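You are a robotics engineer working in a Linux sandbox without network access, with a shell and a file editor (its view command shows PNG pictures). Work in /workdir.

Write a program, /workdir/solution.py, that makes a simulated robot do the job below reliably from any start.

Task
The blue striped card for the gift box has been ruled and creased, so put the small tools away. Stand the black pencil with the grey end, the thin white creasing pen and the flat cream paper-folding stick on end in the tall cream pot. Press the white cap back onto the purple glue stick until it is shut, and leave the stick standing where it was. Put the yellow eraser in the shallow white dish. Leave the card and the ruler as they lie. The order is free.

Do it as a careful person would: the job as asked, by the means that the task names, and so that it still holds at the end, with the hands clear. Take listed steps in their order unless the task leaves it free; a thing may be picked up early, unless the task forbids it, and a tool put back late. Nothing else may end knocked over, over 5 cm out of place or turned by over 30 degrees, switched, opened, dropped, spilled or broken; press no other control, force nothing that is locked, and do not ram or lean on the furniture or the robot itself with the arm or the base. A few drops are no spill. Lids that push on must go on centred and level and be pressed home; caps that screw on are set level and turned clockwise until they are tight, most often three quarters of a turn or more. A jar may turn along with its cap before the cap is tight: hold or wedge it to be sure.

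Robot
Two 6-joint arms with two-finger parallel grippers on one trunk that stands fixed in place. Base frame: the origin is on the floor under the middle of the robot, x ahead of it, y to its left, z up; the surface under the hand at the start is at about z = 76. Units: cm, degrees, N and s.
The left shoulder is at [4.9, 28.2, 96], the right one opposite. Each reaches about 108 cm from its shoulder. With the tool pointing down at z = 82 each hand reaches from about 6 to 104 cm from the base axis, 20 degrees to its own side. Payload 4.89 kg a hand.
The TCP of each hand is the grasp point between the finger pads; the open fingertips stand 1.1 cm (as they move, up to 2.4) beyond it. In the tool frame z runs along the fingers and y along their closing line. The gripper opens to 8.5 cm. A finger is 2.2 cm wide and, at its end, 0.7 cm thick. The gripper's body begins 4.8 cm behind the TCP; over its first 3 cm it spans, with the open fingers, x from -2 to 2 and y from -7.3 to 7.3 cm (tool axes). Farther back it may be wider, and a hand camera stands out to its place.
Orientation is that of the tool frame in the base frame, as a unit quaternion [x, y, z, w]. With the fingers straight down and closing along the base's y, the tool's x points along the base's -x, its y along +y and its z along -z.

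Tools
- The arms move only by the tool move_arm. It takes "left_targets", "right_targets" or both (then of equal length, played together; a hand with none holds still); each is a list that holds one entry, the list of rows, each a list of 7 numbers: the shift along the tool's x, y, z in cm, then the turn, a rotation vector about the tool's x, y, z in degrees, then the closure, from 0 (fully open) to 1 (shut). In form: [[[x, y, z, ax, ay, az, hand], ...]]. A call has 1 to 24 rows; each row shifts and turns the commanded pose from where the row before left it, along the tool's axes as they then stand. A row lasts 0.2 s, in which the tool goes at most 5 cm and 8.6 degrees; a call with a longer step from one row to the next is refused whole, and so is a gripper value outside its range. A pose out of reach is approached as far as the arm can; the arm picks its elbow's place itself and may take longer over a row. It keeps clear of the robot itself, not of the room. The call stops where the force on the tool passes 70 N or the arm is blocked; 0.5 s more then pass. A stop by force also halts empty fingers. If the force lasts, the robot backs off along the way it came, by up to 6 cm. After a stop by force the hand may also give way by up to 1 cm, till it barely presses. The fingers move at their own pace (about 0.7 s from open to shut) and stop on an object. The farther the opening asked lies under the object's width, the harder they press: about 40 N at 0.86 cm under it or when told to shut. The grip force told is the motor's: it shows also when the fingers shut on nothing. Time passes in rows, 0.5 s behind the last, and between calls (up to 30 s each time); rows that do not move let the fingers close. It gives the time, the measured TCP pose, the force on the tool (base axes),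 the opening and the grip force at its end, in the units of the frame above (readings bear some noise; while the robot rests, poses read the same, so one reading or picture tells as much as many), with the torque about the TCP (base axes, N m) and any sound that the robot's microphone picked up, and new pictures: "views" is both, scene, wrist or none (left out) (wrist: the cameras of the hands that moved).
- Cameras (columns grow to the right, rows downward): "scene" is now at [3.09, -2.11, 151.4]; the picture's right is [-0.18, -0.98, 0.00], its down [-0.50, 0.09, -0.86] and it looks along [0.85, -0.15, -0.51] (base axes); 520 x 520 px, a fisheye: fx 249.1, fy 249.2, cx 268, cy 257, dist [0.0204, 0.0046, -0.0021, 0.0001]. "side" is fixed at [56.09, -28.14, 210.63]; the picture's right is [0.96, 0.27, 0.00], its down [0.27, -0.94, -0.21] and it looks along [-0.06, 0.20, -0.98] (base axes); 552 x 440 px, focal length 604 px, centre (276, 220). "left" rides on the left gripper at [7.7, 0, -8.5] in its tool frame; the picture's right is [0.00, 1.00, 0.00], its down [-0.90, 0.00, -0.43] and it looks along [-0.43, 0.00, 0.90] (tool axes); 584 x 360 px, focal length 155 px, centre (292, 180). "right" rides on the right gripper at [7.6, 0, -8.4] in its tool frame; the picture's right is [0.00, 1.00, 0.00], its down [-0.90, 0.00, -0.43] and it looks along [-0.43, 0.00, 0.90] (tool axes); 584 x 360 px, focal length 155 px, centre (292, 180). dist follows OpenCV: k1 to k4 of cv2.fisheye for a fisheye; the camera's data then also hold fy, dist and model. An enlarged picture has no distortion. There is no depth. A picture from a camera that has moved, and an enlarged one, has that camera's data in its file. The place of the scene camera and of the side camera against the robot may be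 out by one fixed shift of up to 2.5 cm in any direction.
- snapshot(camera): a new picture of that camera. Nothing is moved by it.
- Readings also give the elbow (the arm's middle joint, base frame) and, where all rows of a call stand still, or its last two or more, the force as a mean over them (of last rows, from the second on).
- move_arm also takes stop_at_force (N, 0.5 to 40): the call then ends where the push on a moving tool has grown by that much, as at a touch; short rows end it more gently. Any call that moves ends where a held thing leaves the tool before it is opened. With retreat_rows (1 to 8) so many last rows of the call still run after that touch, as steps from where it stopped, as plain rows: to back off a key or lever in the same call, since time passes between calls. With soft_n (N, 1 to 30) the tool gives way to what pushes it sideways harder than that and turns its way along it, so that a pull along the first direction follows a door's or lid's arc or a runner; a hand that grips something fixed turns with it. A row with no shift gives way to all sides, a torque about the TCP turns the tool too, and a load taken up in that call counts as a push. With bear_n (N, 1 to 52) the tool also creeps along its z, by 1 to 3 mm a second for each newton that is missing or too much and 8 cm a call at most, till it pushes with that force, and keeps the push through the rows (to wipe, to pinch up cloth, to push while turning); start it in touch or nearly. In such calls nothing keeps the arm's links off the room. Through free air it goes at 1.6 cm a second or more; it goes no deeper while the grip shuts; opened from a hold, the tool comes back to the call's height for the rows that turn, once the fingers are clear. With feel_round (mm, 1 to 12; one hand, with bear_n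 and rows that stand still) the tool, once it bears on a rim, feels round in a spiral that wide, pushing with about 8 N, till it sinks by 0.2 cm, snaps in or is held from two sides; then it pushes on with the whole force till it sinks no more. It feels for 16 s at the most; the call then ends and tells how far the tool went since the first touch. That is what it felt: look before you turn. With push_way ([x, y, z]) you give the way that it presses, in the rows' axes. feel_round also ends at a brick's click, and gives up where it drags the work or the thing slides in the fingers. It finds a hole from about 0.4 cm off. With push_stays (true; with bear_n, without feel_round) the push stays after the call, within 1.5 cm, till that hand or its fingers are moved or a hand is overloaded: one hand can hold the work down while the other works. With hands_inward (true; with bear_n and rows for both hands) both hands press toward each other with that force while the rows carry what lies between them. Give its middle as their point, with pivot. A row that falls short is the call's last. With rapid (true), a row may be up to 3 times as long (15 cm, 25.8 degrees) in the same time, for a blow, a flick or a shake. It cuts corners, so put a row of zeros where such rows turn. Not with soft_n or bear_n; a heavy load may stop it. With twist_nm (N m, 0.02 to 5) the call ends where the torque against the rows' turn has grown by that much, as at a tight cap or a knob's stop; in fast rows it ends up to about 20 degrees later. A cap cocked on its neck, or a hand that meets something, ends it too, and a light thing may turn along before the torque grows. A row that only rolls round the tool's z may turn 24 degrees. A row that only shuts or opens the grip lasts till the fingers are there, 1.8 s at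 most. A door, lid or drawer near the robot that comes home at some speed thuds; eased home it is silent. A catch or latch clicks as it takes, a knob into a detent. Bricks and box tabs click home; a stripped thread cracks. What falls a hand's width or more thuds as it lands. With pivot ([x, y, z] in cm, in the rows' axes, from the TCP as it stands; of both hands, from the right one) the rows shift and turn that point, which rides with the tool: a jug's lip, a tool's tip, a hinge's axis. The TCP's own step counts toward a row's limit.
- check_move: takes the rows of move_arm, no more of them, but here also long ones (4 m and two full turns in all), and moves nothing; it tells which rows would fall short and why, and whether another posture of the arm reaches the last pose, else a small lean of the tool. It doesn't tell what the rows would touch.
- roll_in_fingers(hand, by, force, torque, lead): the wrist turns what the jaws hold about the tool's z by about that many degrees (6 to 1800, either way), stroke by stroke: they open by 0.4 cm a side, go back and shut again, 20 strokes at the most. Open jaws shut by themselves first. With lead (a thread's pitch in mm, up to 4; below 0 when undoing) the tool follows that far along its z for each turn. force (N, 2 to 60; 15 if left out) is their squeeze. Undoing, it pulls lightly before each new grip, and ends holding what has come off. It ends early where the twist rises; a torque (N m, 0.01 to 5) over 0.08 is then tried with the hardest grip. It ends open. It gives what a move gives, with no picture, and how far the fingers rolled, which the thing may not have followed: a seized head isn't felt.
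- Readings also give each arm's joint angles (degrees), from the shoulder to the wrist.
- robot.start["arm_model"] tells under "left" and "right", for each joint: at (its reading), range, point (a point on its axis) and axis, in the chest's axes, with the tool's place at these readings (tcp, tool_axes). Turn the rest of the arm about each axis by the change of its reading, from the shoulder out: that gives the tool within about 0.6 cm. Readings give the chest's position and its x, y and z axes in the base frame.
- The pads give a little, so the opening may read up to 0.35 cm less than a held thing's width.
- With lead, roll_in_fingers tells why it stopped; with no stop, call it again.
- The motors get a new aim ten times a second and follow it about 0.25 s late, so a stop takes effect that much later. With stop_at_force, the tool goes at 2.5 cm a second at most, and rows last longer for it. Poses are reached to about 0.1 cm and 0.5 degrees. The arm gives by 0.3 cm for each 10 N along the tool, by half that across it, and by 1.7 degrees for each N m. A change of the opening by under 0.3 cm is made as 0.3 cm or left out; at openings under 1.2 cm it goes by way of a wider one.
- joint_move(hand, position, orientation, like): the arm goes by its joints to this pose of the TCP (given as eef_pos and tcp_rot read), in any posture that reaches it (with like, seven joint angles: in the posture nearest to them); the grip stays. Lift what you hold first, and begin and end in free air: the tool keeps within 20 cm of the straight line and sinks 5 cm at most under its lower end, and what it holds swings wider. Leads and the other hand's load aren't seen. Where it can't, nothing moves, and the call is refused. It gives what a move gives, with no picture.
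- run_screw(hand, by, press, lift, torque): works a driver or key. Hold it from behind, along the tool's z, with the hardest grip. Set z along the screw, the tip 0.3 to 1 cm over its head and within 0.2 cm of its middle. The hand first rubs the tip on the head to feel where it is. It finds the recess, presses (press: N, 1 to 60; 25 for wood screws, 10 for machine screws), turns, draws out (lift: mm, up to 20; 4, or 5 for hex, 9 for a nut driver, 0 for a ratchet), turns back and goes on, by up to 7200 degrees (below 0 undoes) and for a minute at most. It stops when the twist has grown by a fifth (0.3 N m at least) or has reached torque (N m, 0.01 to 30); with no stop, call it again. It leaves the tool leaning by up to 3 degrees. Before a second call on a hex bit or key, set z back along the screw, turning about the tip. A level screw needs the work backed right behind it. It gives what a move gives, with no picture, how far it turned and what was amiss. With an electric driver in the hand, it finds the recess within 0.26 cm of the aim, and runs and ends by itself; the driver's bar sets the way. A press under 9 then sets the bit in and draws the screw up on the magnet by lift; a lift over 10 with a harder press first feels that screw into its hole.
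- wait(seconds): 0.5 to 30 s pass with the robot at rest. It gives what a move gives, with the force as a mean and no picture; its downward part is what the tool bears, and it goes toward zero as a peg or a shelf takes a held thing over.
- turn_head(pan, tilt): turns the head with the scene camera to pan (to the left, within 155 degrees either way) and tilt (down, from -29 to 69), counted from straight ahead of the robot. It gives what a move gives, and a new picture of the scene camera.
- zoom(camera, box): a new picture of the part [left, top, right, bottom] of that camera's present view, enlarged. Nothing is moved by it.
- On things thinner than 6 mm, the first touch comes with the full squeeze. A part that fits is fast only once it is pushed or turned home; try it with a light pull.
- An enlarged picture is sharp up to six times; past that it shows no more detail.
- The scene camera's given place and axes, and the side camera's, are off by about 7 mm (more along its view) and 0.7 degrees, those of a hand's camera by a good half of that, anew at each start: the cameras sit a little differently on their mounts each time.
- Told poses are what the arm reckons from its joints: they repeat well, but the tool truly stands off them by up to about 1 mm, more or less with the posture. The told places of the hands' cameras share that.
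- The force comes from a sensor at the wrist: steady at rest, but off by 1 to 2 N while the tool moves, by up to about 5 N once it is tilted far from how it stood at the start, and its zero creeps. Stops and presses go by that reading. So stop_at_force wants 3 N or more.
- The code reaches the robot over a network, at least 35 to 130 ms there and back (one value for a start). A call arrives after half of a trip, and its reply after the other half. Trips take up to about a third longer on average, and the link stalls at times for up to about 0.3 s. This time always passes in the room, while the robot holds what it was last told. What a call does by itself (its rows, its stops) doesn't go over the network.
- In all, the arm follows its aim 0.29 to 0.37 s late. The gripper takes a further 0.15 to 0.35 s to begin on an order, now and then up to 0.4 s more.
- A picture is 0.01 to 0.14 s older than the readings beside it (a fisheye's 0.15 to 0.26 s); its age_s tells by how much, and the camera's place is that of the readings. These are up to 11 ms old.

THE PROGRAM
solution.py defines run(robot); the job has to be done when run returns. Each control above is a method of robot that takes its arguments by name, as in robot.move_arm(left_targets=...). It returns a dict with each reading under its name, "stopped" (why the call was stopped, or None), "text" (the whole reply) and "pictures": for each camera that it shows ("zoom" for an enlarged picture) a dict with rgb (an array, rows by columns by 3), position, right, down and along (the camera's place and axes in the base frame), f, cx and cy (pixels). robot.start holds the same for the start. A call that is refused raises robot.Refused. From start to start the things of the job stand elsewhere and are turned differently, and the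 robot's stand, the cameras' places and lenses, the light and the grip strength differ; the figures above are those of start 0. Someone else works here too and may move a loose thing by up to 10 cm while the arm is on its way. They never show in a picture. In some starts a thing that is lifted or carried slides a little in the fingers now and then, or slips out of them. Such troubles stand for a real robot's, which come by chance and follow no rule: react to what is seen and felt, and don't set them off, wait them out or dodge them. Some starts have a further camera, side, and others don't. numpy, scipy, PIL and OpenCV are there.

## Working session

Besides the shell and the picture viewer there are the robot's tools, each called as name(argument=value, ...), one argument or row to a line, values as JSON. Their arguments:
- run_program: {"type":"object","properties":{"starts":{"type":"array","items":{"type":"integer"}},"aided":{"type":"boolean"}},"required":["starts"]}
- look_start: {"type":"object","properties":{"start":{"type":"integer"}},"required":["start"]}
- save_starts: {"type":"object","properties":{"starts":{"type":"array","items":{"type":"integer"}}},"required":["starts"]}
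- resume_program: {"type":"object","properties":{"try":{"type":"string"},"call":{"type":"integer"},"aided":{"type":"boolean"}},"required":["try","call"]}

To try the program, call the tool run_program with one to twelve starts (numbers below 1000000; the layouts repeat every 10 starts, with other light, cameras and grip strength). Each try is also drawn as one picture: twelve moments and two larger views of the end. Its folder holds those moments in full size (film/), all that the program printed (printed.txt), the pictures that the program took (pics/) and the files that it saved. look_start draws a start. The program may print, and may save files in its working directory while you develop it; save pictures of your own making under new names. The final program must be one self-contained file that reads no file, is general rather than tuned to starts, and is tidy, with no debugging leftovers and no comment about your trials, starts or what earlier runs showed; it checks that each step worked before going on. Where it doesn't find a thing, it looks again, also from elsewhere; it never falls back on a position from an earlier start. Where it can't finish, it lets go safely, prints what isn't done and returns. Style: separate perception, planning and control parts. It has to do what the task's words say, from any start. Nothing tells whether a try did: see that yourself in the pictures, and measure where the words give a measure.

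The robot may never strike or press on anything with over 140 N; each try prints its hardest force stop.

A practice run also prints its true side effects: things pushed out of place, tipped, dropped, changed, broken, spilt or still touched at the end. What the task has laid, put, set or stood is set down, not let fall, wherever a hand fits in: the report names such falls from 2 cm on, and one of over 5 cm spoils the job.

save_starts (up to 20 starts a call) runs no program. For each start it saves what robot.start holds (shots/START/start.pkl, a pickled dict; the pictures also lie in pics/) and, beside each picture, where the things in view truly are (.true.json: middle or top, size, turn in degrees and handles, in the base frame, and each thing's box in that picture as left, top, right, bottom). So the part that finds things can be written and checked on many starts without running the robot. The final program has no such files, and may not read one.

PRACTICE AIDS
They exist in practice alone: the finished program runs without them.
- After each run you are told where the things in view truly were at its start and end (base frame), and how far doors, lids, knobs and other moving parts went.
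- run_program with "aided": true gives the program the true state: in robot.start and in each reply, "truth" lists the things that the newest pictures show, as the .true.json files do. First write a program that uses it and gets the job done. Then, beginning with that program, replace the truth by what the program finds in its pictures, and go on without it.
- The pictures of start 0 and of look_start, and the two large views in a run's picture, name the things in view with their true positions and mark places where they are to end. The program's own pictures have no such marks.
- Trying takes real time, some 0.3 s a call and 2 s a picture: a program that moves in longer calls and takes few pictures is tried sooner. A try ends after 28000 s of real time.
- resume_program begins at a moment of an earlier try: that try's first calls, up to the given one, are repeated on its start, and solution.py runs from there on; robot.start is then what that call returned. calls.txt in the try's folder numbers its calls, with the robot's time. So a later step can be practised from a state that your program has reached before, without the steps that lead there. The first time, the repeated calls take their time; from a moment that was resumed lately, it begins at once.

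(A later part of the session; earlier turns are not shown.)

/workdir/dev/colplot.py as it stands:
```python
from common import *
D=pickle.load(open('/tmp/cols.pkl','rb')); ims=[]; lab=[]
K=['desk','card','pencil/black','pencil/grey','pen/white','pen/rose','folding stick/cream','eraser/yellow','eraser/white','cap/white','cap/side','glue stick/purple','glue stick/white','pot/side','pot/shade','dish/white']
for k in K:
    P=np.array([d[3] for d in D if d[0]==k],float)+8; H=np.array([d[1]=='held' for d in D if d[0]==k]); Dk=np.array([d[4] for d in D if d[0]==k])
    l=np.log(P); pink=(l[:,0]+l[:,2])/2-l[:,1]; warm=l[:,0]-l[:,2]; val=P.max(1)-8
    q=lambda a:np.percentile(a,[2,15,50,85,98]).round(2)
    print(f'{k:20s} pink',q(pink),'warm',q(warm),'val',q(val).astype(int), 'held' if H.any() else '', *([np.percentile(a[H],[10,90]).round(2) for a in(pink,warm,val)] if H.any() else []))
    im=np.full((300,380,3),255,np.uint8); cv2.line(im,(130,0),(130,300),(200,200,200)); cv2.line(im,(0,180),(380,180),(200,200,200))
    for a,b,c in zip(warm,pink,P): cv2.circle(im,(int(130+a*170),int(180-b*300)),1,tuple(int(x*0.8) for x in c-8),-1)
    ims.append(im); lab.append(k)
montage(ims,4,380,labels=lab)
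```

View /workdir/dev/a.png

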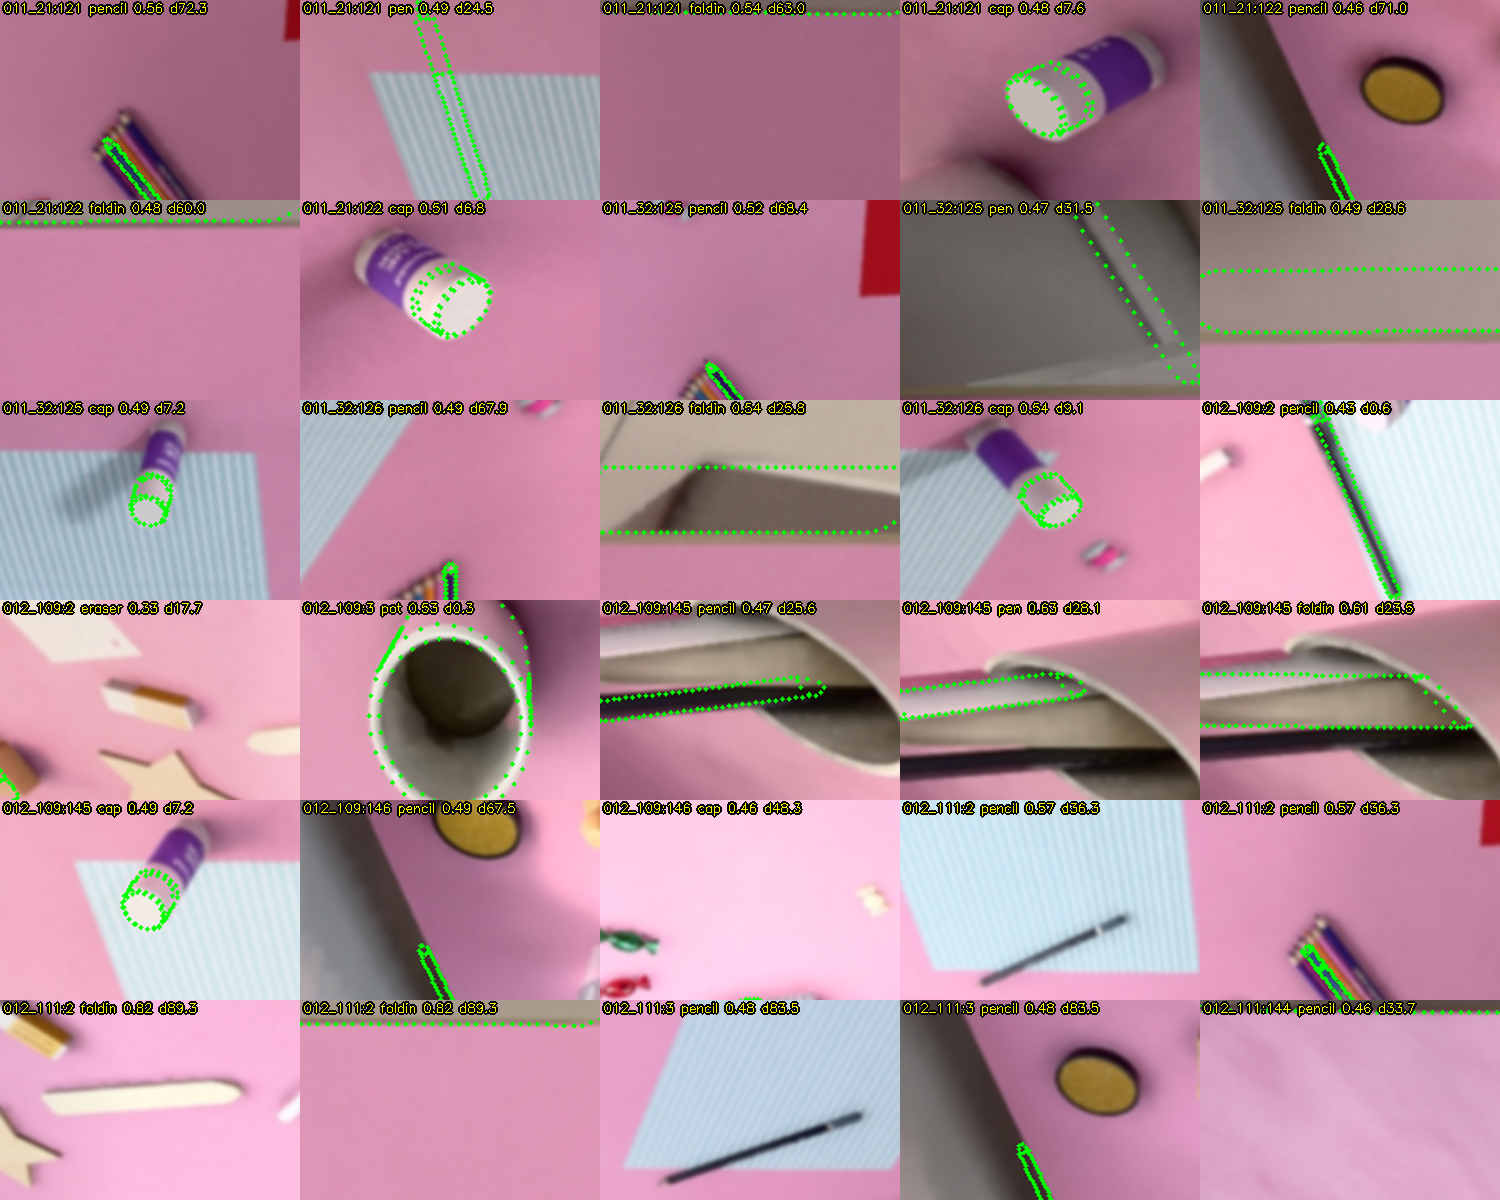

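```bash
cd /workdir/dev && sed -i 's/float)+8; H/float)+24; H/; s/val=P.max(1)-8/val=P.max(1)-24/' colplot.py && python colplot.py | cut -c1-200
```

```text
desk                 pink [0.16 0.23 0.26 0.29 0.32] warm [0.1  0.15 0.19 0.25 0.29] val [118 161 202 232 255] 
card                 pink [-0.05 -0.03 -0.02 -0.01  0.  ] warm [-0.21 -0.17 -0.12 -0.07 -0.02] val [140 189 220 243 254] 
pencil/black         pink [-0.02 -0.    0.04  0.17  0.38] warm [-0.4  -0.21 -0.08  0.04  0.23] val [ 13  35  63 105 166] held [0.01 0.37] [-0.26  0.23] [11.5 90.5]
pencil/grey          pink [-0.04 -0.02 -0.01  0.04  0.17] warm [-0.32 -0.23 -0.16 -0.05  0.13] val [ 12  80 110 154 200] held [-0.02  0.11] [-0.33  0.06] [  7.  140.9]
pen/white            pink [-0.    0.01  0.03  0.06  0.17] warm [-0.05 -0.01  0.04  0.11  0.19] val [ 37 163 208 246 255] held [-0.   0.1] [-0.04  0.17] [ 39.9 237. ]
pen/rose             pink [0.22 0.29 0.34 0.4  0.62] warm [0.19 0.23 0.29 0.37 0.52] val [ 49 166 209 245 255] held [0.29 0.61] [0.23 0.52] [ 53.6 241.1]
folding stick/cream  pink [-0.04 -0.03 -0.    0.1   0.18] warm [0.06 0.1  0.16 0.23 0.34] val [ 85 151 208 245 254] held [-0.03  0.14] [0.09 0.3 ] [ 82.3 239. ]
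eraser/yellow        pink [-0.4  -0.27 -0.13 -0.05  0.08] warm [0.24 0.45 0.66 1.14 1.47] val [104 161 211 244 254] 
eraser/white         pink [-0.04 -0.    0.06  0.15  0.22] warm [-0.03  0.01  0.1   0.22  0.37] val [116 148 212 250 255] 
cap/white            pink [-0.02 -0.01 -0.    0.01  0.02] warm [-0.05 -0.    0.03  0.09  0.17] val [ 28  70 181 229 255] held [-0.02  0.02] [0.   0.16] [ 33.  162.4]
cap/side             pink [0.03 0.07 0.12 0.17 0.24] warm [0.02 0.07 0.13 0.18 0.24] val [ 95 124 161 201 244] held [0.04 0.15] [0.06 0.18] [116.7 215.1]
glue stick/purple    pink [0.26 0.39 0.61 0.75 0.82] warm [-0.36 -0.28 -0.19 -0.08  0.04] val [ 83  96 121 154 224] 
glue stick/white     pink [0.03 0.04 0.07 0.56 0.73] warm [-0.27 -0.14 -0.02  0.1   0.22] val [ 88 109 167 225 255] 
pot/side             pink [-0.09  0.03  0.1   0.17  0.26] warm [0.03 0.09 0.16 0.25 0.53] val [ 17 125 167 209 247] 
pot/shade            pink [-0.11 -0.06 -0.02  0.02  0.23] warm [0.02 0.11 0.23 0.41 0.59] val [ 11  36  84 129 173] 
dish/white           pink [-0.41 -0.04 -0.02 -0.01  0.01] warm [-0.1  -0.06  0.01  0.08  1.2 ] val [ 78 106 151 217 254] 
```

```bash
cd /workdir/dev; ls -la . parts; cat parts/0_head.py parts/1_things.py
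```

```text
.:
total 9472
drwxr-xr-x 3 agent agent    4096 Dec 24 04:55 .
drwxr-xr-x 7 agent agent    4096 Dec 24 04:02 ..
-rw-r--r-- 1 agent agent  201844 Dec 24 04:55 a.png
-rw-r--r-- 1 agent agent 2721589 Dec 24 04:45 b.png
-rwxr-xr-x 1 agent agent     148 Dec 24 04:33 build.sh
-rw-r--r-- 1 agent agent    1103 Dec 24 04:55 colplot.py
-rw-r--r-- 1 agent agent    1639 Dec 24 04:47 cols.py
-rw-r--r-- 1 agent agent    1396 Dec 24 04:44 common.py
-rw-r--r-- 1 agent agent    2255 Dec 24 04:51 core.py
-rw-r--r-- 1 agent agent    6526 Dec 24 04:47 core0.py
-rw-r--r-- 1 agent agent    1260 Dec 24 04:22 fake.py
-rw-r--r-- 1 agent agent    1797 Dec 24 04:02 lib0.py
-rw-r--r-- 1 agent agent 3390656 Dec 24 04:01 m_scene.png
-rw-r--r-- 1 agent agent 3279179 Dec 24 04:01 m_side.png
-rwxr-xr-x 1 agent agent     780 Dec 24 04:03 mont.py
-rw-r--r-- 1 agent agent    2400 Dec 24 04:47 mounts.pkl
-rw-r--r-- 1 agent agent    1659 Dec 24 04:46 mounts.py
-rw-r--r-- 1 agent agent    4605 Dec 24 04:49 old_truth.py
-rw-r--r-- 1 agent agent     750 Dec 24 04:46 ov.py
-rw-r--r-- 1 agent agent    1185 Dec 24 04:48 pads.py
-rw-r--r-- 1 agent agent    1404 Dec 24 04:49 padtune.py
drwxr-xr-x 2 agent agent    4096 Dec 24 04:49 parts
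-rw-r--r-- 1 agent agent     815 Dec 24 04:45 rect.py
-rw-r--r-- 1 agent agent    1433 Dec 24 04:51 t_survey.py
-rw-r--r-- 1 agent agent    1735 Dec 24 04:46 tune.py

parts:
total 88
drwxr-xr-x 2 agent agent  4096 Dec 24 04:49 .
drwxr-xr-x 3 agent agent  4096 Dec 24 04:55 ..
-rw-r--r-- 1 agent agent   789 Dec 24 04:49 0_head.py
-rw-r--r-- 1 agent agent  6051 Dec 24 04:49 1_things.py
-rw-r--r-- 1 agent agent  4605 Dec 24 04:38 2_truth.py
-rw-r--r-- 1 agent agent  7790 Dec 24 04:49 2a_camera.py
-rw-r--r-- 1 agent agent 11159 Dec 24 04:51 2b_shapes.py
-rw-r--r-- 1 agent agent 16438 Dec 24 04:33 3_planning.py
-rw-r--r-- 1 agent agent  4211 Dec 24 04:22 4_control.py
-rw-r--r-- 1 agent agent 10252 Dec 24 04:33 5_job.py
"""Put the small craft tools away and shut the glue stick.

Perception finds the things in the hand cameras' pictures by their colours and
fits their shapes to the edges. Planning picks an arm, grasps and paths that
stay in reach and clear of everything. Control moves the arms, and the job runs
the steps, checking each one and trying again where it did not work.

Units are cm, degrees and N. A hand pose is (x, y, z, yaw, pitch): the fingers
close along a level line, and at pitch 0 they point straight down.
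"""
import itertools
from collections import Counter, defaultdict, namedtuple
from dataclasses import dataclass, field, replace
from functools import cached_property

import cv2
import numpy as np
from scipy.spatial import cKDTree
from scipy.spatial.transform import Rotation

# ----------------------------------------------------------------------------
# Things and frames
# ----------------------------------------------------------------------------

UP = np.array([0.0, 0.0, 1.0])
DESK = 76.0
FINGERTIP = 2.44
FINGER_HALF_WIDTH = 1.1
FULL_GAP = 8.5

Size = namedtuple("Size", "length width thickness")
SIZES = {
    "pencil": Size(15.3, 0.75, 0.72),
    "pen": Size(13.6, 1.0, 1.0),
    "folding stick": Size(14.3, 2.0, 0.6),
    "eraser": Size(4.6, 1.95, 1.1),
    "cap": Size(2.5, 2.26, 2.26),
    "glue stick": Size(7.4, 2.1, 2.1),
    "pot": Size(9.0, 6.4, 6.4),
    "dish": Size(3.7, 10.4, 10.4),
}
RODS = ("folding stick", "pen", "pencil")
STANDING = ("pot", "dish", "glue stick")
POT_BORE = 2.7
POT_FLOOR = 0.45
DISH_FLOOR = 0.6
CAP_BORE = 0.9
NECK_RADIUS = 0.87
CAP_TRAVEL = 1.6


def unit(v):
    return v / np.maximum(np.linalg.norm(v, axis=-1, keepdims=True), 1e-9)


def wrap(angle):
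    return (angle + 180.0) % 360.0 - 180.0


def level(yaw):
    """The level unit vector (or vectors) with this heading."""
    yaw = np.radians(yaw)
    return np.stack([np.cos(yaw), np.sin(yaw), np.zeros_like(yaw)], axis=-1)


def heading(v):
    return np.degrees(np.arctan2(v[..., 1], v[..., 0]))


def tool_axes(yaw, pitch):
    """The matrix (or matrices) whose columns are the tool's x, y and z."""
    yaw, pitch = np.broadcast_arrays(np.asarray(yaw, float), np.radians(pitch))
    ahead, sin, cos = level(yaw), np.sin(pitch)[..., None], np.cos(pitch)[..., None]
    return np.stack([sin * UP - cos * ahead, level(yaw + 90.0), -sin * ahead - cos * UP], axis=-1)


def pose_with(tool_point, place, yaw, pitch):
    """The hand pose that brings a point of the tool frame to a place."""
    return np.r_[place - tool_axes(yaw, pitch) @ tool_point, yaw, pitch]


def shifted(pose, shift):
    return pose + np.r_[shift, 0.0, 0.0]


def at_height(pose, z):
    return shifted(pose, (z - pose[2]) * UP)


def finger_spheres(gap):
    """Spheres (x, y, z, radius) in the tool frame that cover both fingers."""
    half = gap / 2
    finger = [(x, half + 0.37, 2.05, 0.4) for x in (-0.7, 0.0, 0.7)]
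    finger += [(x, half + 0.68, z, 0.72) for x in (-0.45, 0.45) for z in (1.1, 0.1, -0.9)]
    finger += [(0, half + 1.7, -2.9, 1.7), (0, 0.55 * half + 3.0, -5.2, 1.8), (0, 4.9, -7.4, 2.0),
               (0, 1.5, -7.0, 2.3), (0, 2.0, -9.0, 2.3)]
    return np.vstack([finger, np.array(finger) * [1, -1, 1, 1]])


def hand_spheres(gap):
    """Spheres in the tool frame that cover the gripper and its camera."""
    body = [(0, 0, z, 4.3) for z in (-12.5, -16.5, -20.5)]
    body += [(-4.3, 0, -9.9, 2.1), (-4.3, 0, -11.5, 2.1), (7.95, 0, -10.2, 2.4), (5.0, 0, -11.8, 1.3)]
    return np.vstack([finger_spheres(gap), body])


@dataclass(frozen=True, eq=False)
class Thing:
    """A thing's middle, the direction of its length (to its point or top) and of its width.

    With rows of these in place of single vectors it stands for many poses of the thing.
    """
    name: str
    centre: np.ndarray
    axis: np.ndarray
    across: np.ndarray

    @classmethod
    def along(cls, name, centre, axis):
        """The thing with its width level."""
        return cls(name, np.asarray(centre, float), axis, level(heading(axis) + 90.0))

    def __getitem__(self, rows):
        return Thing(self.name, self.centre[rows], self.axis[rows], self.across[rows])

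    @property
    def size(self):
        return SIZES[self.name]

    @property
    def foot(self):
        return self.centre - self.axis * self.size.length / 2

    @property
    def top(self):
        return self.centre + self.axis * self.size.length / 2

    @property
    def upright(self):
        return self.axis[2] > 0.9

    def distance(self, other):
        """How far the ends lie from those of another pose of this thing."""
        return np.linalg.norm([self.foot - other.foot, self.top - other.top], axis=-1).max(axis=0)

    def moved(self, moves, pivot=None):
        """The thing shifted by a move's first three numbers and turned by its rotation vector."""
        pivot = self.centre if pivot is None else pivot
        turn = Rotation.from_rotvec(moves[..., 3:], degrees=True).as_matrix()
        return Thing(self.name, pivot + moves[..., :3] + turn @ (self.centre - pivot),
                     turn @ self.axis, turn @ self.across)

    def in_tool(self, origin, axes):
        return Thing(self.name, (self.centre - origin) @ axes, self.axis @ axes, self.across @ axes)

    def in_base(self, origin, axes):
        return Thing(self.name, origin + axes @ self.centre, axes @ self.axis, axes @ self.across)

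    def surroundings(self, margin):
        """Points that enclose the thing with a margin."""
        ring = (margin + self.size.width / 2) * level(np.arange(0.0, 360.0, 45.0))
        return np.vstack([self.foot + ring, self.top + ring])

    def spheres(self):
        """Spheres that fill a slim thing."""
        length, width, thickness = self.size
        if self.name in ("cap", "glue stick"):
            length += 0.4 * thickness
        steps = np.linspace(-0.5, 0.5, int(1.5 * length / thickness)) * (length - thickness)
        lanes = np.linspace(-0.5, 0.5, 3) * (width - thickness) if width > 1.5 * thickness else [0.0]
        return np.array([[*(self.centre + step * self.axis + lane * self.across), thickness / 2]
                         for step in steps for lane in lanes])


@dataclass
class World:
    """What is known of the desk: two of its edges, the job's things, and points that other things may fill."""
    front_edge: float = 30.0
    right_edge: float = -50.0
    things: dict = field(default_factory=dict)
    clutter: np.ndarray = field(default_factory=lambda: np.zeros((0, 3)))

    def floor_at(self, points):
        """The height on which a thing comes to rest at these points."""
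        if "dish" not in self.things:
            return DESK
        from_middle = np.linalg.norm((points - self.things["dish"].centre)[..., :2], axis=-1)
        return DESK + DISH_FLOOR * (from_middle < 3.5)
```

```bash
cd /workdir/dev; cat parts/2a_camera.py parts/2b_shapes.py
```

```text
# ----------------------------------------------------------------------------
# Perception: cameras and pictures
# ----------------------------------------------------------------------------

MAX_ZOOM = 6.0
TILE_OVERLAP = 0.1
EDGE_DIRECTIONS = 8

# Each colour is a range of pinkness, of warmth and of brightness.
COLOURS = {
    "white": ((-0.06, 0.09), (-0.08, 0.20), (60, 255)),
    "cream": ((-0.08, 0.10), (0.08, 0.42), (60, 255)),
    "mirrored white": ((-0.03, 0.20), (-0.05, 0.32), (60, 255)),
    "shaded white": ((-0.25, 0.06), (0.0, 1.0), (0, 160)),
    "yellow": ((-2.0, 0.04), (0.45, 4.0), (60, 255)),
    "purple": ((0.35, 2.0), (-1.0, 0.02), (40, 255)),
    "rose": ((0.28, 1.1), (0.20, 0.80), (40, 255)),
    "grey": ((-0.08, 0.18), (-0.60, 0.18), (0, 180)),
    "black": ((-0.15, 0.7), (-0.70, 0.45), (0, 100)),
    "desk": ((0.19, 0.42), (0.05, 0.40), (60, 255)),
}
COLOUR_SLACK = np.array([0.07, 0.09, 45.0], np.float32)


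def colour_match(tints, colour):
    """How well tints suit a colour, from 0 to 1."""
    low, high = np.array(COLOURS[colour], np.float32).T
    return np.clip(1 - (np.maximum(low - tints, tints - high) / COLOUR_SLACK).max(axis=-1), 0, 1)


@dataclass(frozen=True)
class Pinhole:
    """A camera's place, its axes as rows (right, down, along), focal length and picture centre."""
    position: np.ndarray
    axes: np.ndarray
    focal: float
    centre: np.ndarray

    @classmethod
    def of(cls, picture):
        axes = np.array([picture["right"], picture["down"], picture["along"]], float)
        return cls(np.array(picture["position"], float), axes, picture["f"], np.array([picture["cx"], picture["cy"]]))

    def project(self, points):
        local = (points - self.position) @ self.axes.T
        return self.centre + self.focal * local[..., :2] / np.maximum(local[..., 2:], 0.1)

    def rays(self, pixels):
        return unit((pixels - self.centre) / self.focal @ self.axes[:2] + self.axes[2])

    def pixels_per_cm(self, points):
        return self.focal / np.maximum((points - self.position) @ self.axes[2], 1.0)


class View:
    """A picture with its camera, and the spheres of the hand that hide a part of it."""
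    CELL = 4

    def __init__(self, rgb, lens, blockers=()):
        self.rgb, self.lens = cv2.GaussianBlur(rgb, (0, 0), 1.2), lens
        self.size = np.array(rgb.shape[1::-1])
        rays = lens.rays(np.dstack(np.meshgrid(*(np.arange(0, side, self.CELL) for side in self.size))))
        self.clear = np.ones(rays.shape[:2], bool)
        for *centre, radius in blockers:
            offset = centre - lens.position
            self.clear &= rays @ offset < np.sqrt(max(offset @ offset - radius ** 2, 0))

    @cached_property
    def tints(self):
        red, green, blue = cv2.split(np.log(self.rgb + np.float32(8)))
        return np.dstack([(red + blue) / 2 - green, red - blue, np.maximum.reduce(cv2.split(self.rgb))])

    @cached_property
    def edge_distances(self):
        """For each direction, how far each pixel lies from an edge that runs that way."""
        dx, dy = cv2.Sobel(self.rgb, cv2.CV_16S, 1, 0), cv2.Sobel(self.rgb, cv2.CV_16S, 0, 1)
        edges = cv2.Canny(dx, dy, 18, 30, L2gradient=True) > 0
        doubled_angle = np.angle(-((dx[edges] + 1j * dy[edges]) ** 2).sum(axis=1))
        distances = []
        for direction in np.linspace(0, 2 * np.pi, EDGE_DIRECTIONS, endpoint=False):
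            empty = np.ones(edges.shape, np.uint8)
            empty[edges] = np.cos(doubled_angle - direction) < 0.75
            distances.append(cv2.distanceTransform(empty, cv2.DIST_L2, 3))
        return np.minimum(distances, 1e3)

    def pixels(self, points):
        """The rows and columns at which points appear, and whether they are in sight."""
        exact = self.lens.project(points)
        column, row = np.moveaxis(np.clip(exact, 0, self.size - 1).astype(int), -1, 0)
        inside = (np.abs(exact[..., 0] - column) < 1) & (np.abs(exact[..., 1] - row) < 1)
        return row, column, inside & self.clear[row // self.CELL, column // self.CELL]

    def colour_match(self, points, colour):
        row, column, in_sight = self.pixels(points)
        return colour_match(self.tints[row, column], colour), in_sight

    def edge_match(self, points, onward, tolerance):
        """How near the points lie to edges that run toward the onward points, from 0 to 1."""
        row, column, in_sight = self.pixels(points)
        run = self.lens.project(onward) - self.lens.project(points)
        direction = np.round(heading(run) * EDGE_DIRECTIONS / 180).astype(int) % EDGE_DIRECTIONS
        allowed = np.hypot(1.3, tolerance * self.lens.pixels_per_cm(points))
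        return 1 / (1 + (self.edge_distances[direction, row, column] / allowed) ** 2), in_sight


class Camera:
    """A hand camera. It takes enlarged pictures of a part of the room and joins them."""

    def __init__(self, robot, arm):
        self.robot, self.arm = robot, arm
        picture = robot.start["pictures"][arm.side]
        lens = Pinhole.of(picture)
        self.size = np.array(picture["rgb"].shape[1::-1])
        self.mount = replace(lens, position=(lens.position - arm.position) @ arm.axes, axes=lens.axes @ arm.axes)
        self.correction = np.zeros(3)

    @property
    def lens(self):
        return replace(self.mount, position=self.arm.to_base(self.mount.position),
                       axes=self.mount.axes @ self.arm.axes.T)

    def faces(self, points):
        pixels = self.lens.project(points)
        return bool(np.any(np.all((pixels > 0) & (pixels < self.size), axis=-1)))

    def blockers(self):
        """Spheres round the fingers and their load."""
        spheres = finger_spheres(self.arm.gap)
        if self.arm.held is not None:
            spheres = np.vstack([spheres, self.arm.held.spheres()])
        return np.c_[self.arm.to_base(spheres[:, :3]), spheres[:, 3]]

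    def look(self, points, tiles=(1, 1), past_hand=True):
        """A view of these points, joined from so many pictures across and down."""
        pixels = np.clip(self.lens.project(points), 0, self.size)
        low, high = pixels.min(axis=0), pixels.max(axis=0)
        cover = 1 + (np.array(tiles) - 1) * (1 - TILE_OVERLAP)
        tile = self.size * max(((high - low) / (cover * self.size)).max(), 1 / MAX_ZOOM)
        extent = np.minimum(tile * cover, self.size)
        low = np.clip((low + high - extent) / 2, 0, self.size - extent)
        corners = itertools.product(*map(np.linspace, low, low + extent - tile, tiles))
        pictures = [self.robot.zoom(camera=self.arm.side, box=[int(v) for v in (*corner, *(corner + tile))])
                    ["pictures"]["zoom"] for corner in corners]
        lens = Pinhole.of(pictures[0])
        lens = replace(lens, position=lens.position + self.arm.axes @ self.correction)
        rgb = pictures[0]["rgb"] if len(pictures) == 1 else join_pictures(pictures)
        return View(rgb, lens, self.blockers() if past_hand else ())


def join_pictures(pictures):
    """Blend overlapping pictures into the first one's pixel grid."""
    first = Pinhole.of(pictures[0])
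    height, width = pictures[0]["rgb"].shape[:2]
    weight = (np.outer(np.bartlett(height), np.bartlett(width)) + 1e-4)[..., None]
    scales = [first.focal / picture["f"] for picture in pictures]
    warps = [np.c_[scale * np.eye(2), first.centre - scale * Pinhole.of(picture).centre]
             for scale, picture in zip(scales, pictures)]
    size = tuple(int(v) for v in warps[-1] @ [width - 4, height - 4, 1])
    total = sum(cv2.warpAffine(np.dstack([picture["rgb"] * weight, weight]).astype(np.float32), warp, size)
                for picture, warp in zip(pictures, warps))
    return (total[..., :3] / np.maximum(total[..., 3:], 1e-6)).round().astype(np.uint8)


# ----------------------------------------------------------------------------
# Perception: matching shapes to a view
# ----------------------------------------------------------------------------

# A profile lists corners as (place along the axis, half width, colour up to the next corner).
PROFILES = {
    "pencil": [(-7.55, 0, "grey"), (-7.55, 0.37, "grey"), (-5.55, 0.37, "white"), (-5.2, 0.37, "black"),
               (6.85, 0.37, "cream"), (7.65, 0.02, None)],
    "pen": [(-6.78, 0, "white"), (-6.78, 0.37, "white"), (-6.1, 0.45, "white"), (1.88, 0.47, "rose"),
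            (5.05, 0.49, "rose"), (5.07, 0.3, None), (6.1, 0.08, None), (6.8, 0.06, None)],
    "folding stick": [(-7.1, 0, "cream"), (-7.1, 0.98, "cream"), (5.68, 0.98, "cream"), (6.3, 0.77, "cream"),
                      (7.1, 0.32, "cream"), (7.15, 0, None)],
    "eraser": [(-2.27, 0.95, None), (-2.05, 1.0, "yellow"), (0.66, 0.99, "mirrored white"), (2.27, 0.95, None)],
    "cap": [(-1.25, 0, "shaded white"), (-1.25, 0.9, "white"), (-1.25, 1.13, "mirrored white"),
            (1.15, 1.13, "white"), (1.27, 1.03, "white"), (1.27, 0, None)],
    "glue stick": [(-3.7, 1.05, "mirrored white"), (-2.53, 1.07, "purple"), (1.78, 1.08, "mirrored white"),
                   (2.06, 1.05, "white"), (2.08, 0.88, "mirrored white"), (2.95, 0.86, "white"),
                   (3.0, 0.79, "mirrored white"), (3.58, 0.8, "white"), (3.68, 0.7, "white"), (3.68, 0, None)],
    "pot": [(-4.47, 3.02, "mirrored white"), (4.46, 3.2, "cream"), (4.46, 2.79, "shaded white"), (4.46, 0, None)],
    "dish": [(1.82, 5.18, "white"), (1.85, 4.99, "white"), (1.85, 0, None)],
}
BOXY = ("eraser", "folding stick")
FINE = 0.04
GRID = 0.3
RANDOM = np.random.default_rng(0)

# Edges of an open finger pad in the tool frame, with y counted from the pad's face.
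PAD_OUTLINE = np.array([[(-1.05, 0.0, -2.5), (-1.03, 0.0, 0.6)], [(-0.6, 0.0, 1.08), (0.7, 0.0, 1.1)],
                        [(0.97, 0.1, 0.98), (0.97, 0.62, 0.98)], [(1.1, 0.67, 0.15), (1.1, 0.67, 0.7)],
                        [(-0.95, 0.0, -2.64), (-0.6, 0.0, -2.64)]])

Match = namedtuple("Match", "score thing")


class Shape:
    """The edges and colours that a thing shows, sampled at a spacing.

    A sample is (place along the axis, half width, angle from the side that faces the camera,
    -1 or 1 on the outline, -1 or 1 on an end face).
    """

    def __init__(self, name, spacing):
        self.name, self.size = name, SIZES[name]
        profile = PROFILES[name]
        edges, patches = [], defaultdict(list)
        for (*first, colour), (*second, _) in zip(profile, profile[1:]):
            run = np.subtract(second, first)
            count = int(round(np.linalg.norm(run) / spacing))
            for share in (np.arange(count) + 0.5) / count:
                spot = first + share * run
                if run[0] > 0.15:
                    edges += [[(*(spot + step * run), 90 * side, side, 0) for step in (0, 0.01)] for side in (-1, 1)]
                    patches[colour] += [(*spot, angle, 0, 0) for angle in (-35, 0, 35)]
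                elif self.end_at(spot[0]):
                    patches[colour] += [(*spot, angle, 0, self.end_at(spot[0])) for angle in (45, 135, 225, 315)]
        for (*_, colour_before), (along, radius, colour) in zip(profile[:1] + profile, profile):
            end = self.end_at(along)
            if radius > 0.2 and (end or colour != colour_before):
                angles = np.linspace(-180, 180, int(np.clip(2 * np.pi * radius / spacing, 8, 32)), endpoint=False)
                edges += [[(along, radius, angle + step, 0, end) for step in (0, 1)]
                          for angle in angles if end or abs(angle) < 80]
        self.edges, self.onward = np.array(edges, np.float32).transpose(1, 0, 2)
        self.patches = {colour: np.array(samples, np.float32) for colour, samples in patches.items() if colour}
        self.main_colour = max(self.patches, key=lambda colour: len(self.patches[colour]))

    def end_at(self, along):
        return np.sign(along) * (abs(along) > self.size.length / 2 - 0.15)

    def place(self, samples, poses, eye):
        """Where the samples lie in each pose, and whether their side and their end face the eye."""
        along, radius, angle, outline, end = samples.T
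        flatness = self.size.thickness / self.size.width
        frames = np.stack([poses.axis, poses.across, np.cross(poses.axis, poses.across)], axis=1).astype(np.float32)
        beyond, beside, above = (frames @ (eye - poses.centre).astype(np.float32)[..., None]).transpose(1, 0, 2)
        above, angle = above / flatness, np.radians(angle)
        away = np.hypot(beside, above) + 1e-6
        side_faces = away * np.where(outline, 0.7, np.cos(angle)) > radius
        if self.name in BOXY:
            beside, above = np.cbrt(np.cbrt([beside, above]))
        angle = angle + np.arctan2(above, beside) - outline * np.arcsin(np.minimum(radius / away, 1))
        cos, sin = np.cos(angle), np.sin(angle)
        if self.name in BOXY:
            radius = radius / np.maximum(np.maximum(np.abs(cos), np.abs(sin)), 0.78)
        local = np.stack([np.broadcast_to(along, cos.shape), radius * cos, radius * flatness * sin], axis=-1)
        return poses.centre[:, None] + local @ frames, side_faces, beyond * end > self.size.length / 2

    def scores(self, view, poses, tolerance, exposed=None, least=0.6):
        """How well each pose suits the view, from 0 to 1; less where under `least` of it is in sight."""
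        def share(points, facing, match, in_sight):
            if exposed is not None:
                facing = facing & exposed(points, view.lens.position)
            seen = facing & in_sight
            return (match * seen).sum(axis=1), seen.sum(axis=1), facing.sum(axis=1)

        points, side_faces, end_faces = self.place(self.edges, poses, view.lens.position)
        onward = self.place(self.onward, poses, view.lens.position)[0]
        total, seen, facing = share(points, side_faces | end_faces, *view.edge_match(points, onward, tolerance))
        edges = total / np.maximum(np.maximum(seen, least * facing), 0.2 * len(self.edges))
        logs, weights = 0.0, 1e-6
        for colour, samples in self.patches.items():
            points, side_faces, end_faces = self.place(samples, poses, view.lens.position)
            facing = np.where(samples[:, 4], end_faces, side_faces)
            total, seen, _ = share(points, facing, *view.colour_match(points, colour))
            logs = logs + np.sqrt(seen) * np.log(0.1 + 0.9 * total / np.maximum(seen, 1))
            weights = weights + np.sqrt(seen)
        return edges * np.exp(logs / weights)


SHAPES = {name: Shape(name, 0.35) for name in SIZES}
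ROUGH_SHAPES = {name: Shape(name, np.clip(max(size) / 6, 0.8, 1.6)) for name, size in SIZES.items()}


def maximise(score, dimensions, coarse, rounds=9, count=120):
    """The best of ever closer random trials; score takes rows of unit spread and a shrinking tolerance."""
    best, spread = np.zeros(dimensions), np.eye(dimensions)
    for tolerance in np.geomspace(coarse, FINE, rounds):
        trials = RANDOM.multivariate_normal(best, spread, count)
        leaders = trials[np.argsort(-score(trials, tolerance))[:count // 8]]
        best = leaders[:count // 20].mean(axis=0)
        spread = 0.9 * (leaders - best).T @ (leaders - best) / len(leaders) + 0.15 * spread
    return best


def fit(views, guess, shifts, turns=(), pivot=None, stiffness=0.0, **sight):
    """Refine a pose by multiples of these shifts and turns; stiffness holds it near the guess."""
    moves = np.array([(*shift, 0, 0, 0) for shift in shifts] + [(0, 0, 0, *turn) for turn in turns])

    def score(trials, tolerance):
        poses = guess.moved(trials @ moves, pivot)
        return np.mean([SHAPES[guess.name].scores(view, poses, tolerance, **sight) for view in views], axis=0)

    best = maximise(lambda trials, tolerance: score(trials, tolerance) - stiffness * (trials ** 2).sum(axis=1),
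                    len(moves), coarse=0.25, rounds=5 + len(moves), count=40 * len(moves))
    return Match(score(best[None], FINE)[0], guess.moved(best @ moves, pivot))


def best_guesses(views, poses, count, **sight):
    """The few distinct poses, out of many, that suit the views best."""
    name = poses.name
    for shapes, tolerance, kept in ((ROUGH_SHAPES, 0.3, 600), (SHAPES, 0.2, 600)):
        batches = np.array_split(np.arange(len(poses.centre)), 1 + len(poses.centre) // 2000)
        scores = np.concatenate([sum(shapes[name].scores(view, poses[batch], tolerance, **sight) for view in views)
                                 for batch in batches])
        poses = poses[np.argsort(-scores)[:kept]]
    guesses = []
    while len(poses.centre) and len(guesses) < count:
        guesses.append(poses[0])
        poses = poses[poses.distance(poses[0]) > 0.8 + poses.size.length / 10]
    return guesses


def best_match(matches):
    return max(matches, key=lambda match: match.score, default=Match(0.0, None))


def fit_on_desk(view, guess, spread, **sight):
    """Refine the place and heading of a thing at rest."""
    turns = [] if abs(guess.axis[2]) > 0.9 else [UP * np.degrees(spread / guess.size.length)]
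    return fit([view], guess, spread * np.eye(3)[:2], turns, **sight)


def search_desk(view, attitude, low, high, floor_at, **sight):
    """The best match of a thing at rest between two corners; attitude is the thing resting at the origin."""
    spots = np.array(np.meshgrid(*map(np.arange, low, high, (GRID, GRID)), [0.0])).reshape(3, -1).T
    spots[:, 2] = floor_at(spots)
    if abs(attitude.axis[2]) > 0.9:
        on_desk, in_sight = view.colour_match(spots + attitude.centre, "desk")
        spots = spots[in_sight & (on_desk < 0.9)]
        yaws = np.zeros(len(spots))
    else:
        match, in_sight = view.colour_match(spots + attitude.centre, SHAPES[attitude.name].main_colour)
        spots = spots[in_sight & (match > 0.4)]
        headings = int(np.clip(40000 / max(len(spots), 1), 12, 40))
        yaws = 360.0 * (np.arange(headings) + RANDOM.random((len(spots), 1))).ravel() / headings
        spots = np.repeat(spots, headings, axis=0)
    if not len(spots):
        return Match(0.0, None)
    poses = attitude.moved(np.c_[spots, np.outer(yaws, UP)])
    return best_match(fit_on_desk(view, guess, 0.4, **sight) for guess in best_guesses([view], poses, 3, **sight))


def mount_error(view, arm):
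    """How far a hand camera sits off its told place, in the tool frame, as the open pads show."""
    lines = np.concatenate([(PAD_OUTLINE + [0, arm.gap / 2, 0]) * [1, side, 1] for side in (-1, 1)])
    points = np.linspace(lines[:, 0], lines[:, 1], 13)
    points, onward = points[:-1].reshape(-1, 3), points[1:].reshape(-1, 3)

    def score(errors, tolerance):
        match, _ = view.edge_match(*(arm.to_base(p - errors[:, None]) for p in (points, onward)), tolerance)
        return match.mean(axis=1)

    trials = RANDOM.normal(0, 0.55, (20000, 3))
    rough = trials[np.argmax(score(trials, 0.08))]
    return rough + 0.08 * maximise(lambda steps, tolerance: score(rough + 0.08 * steps, tolerance / 2), 3, 0.15)
```

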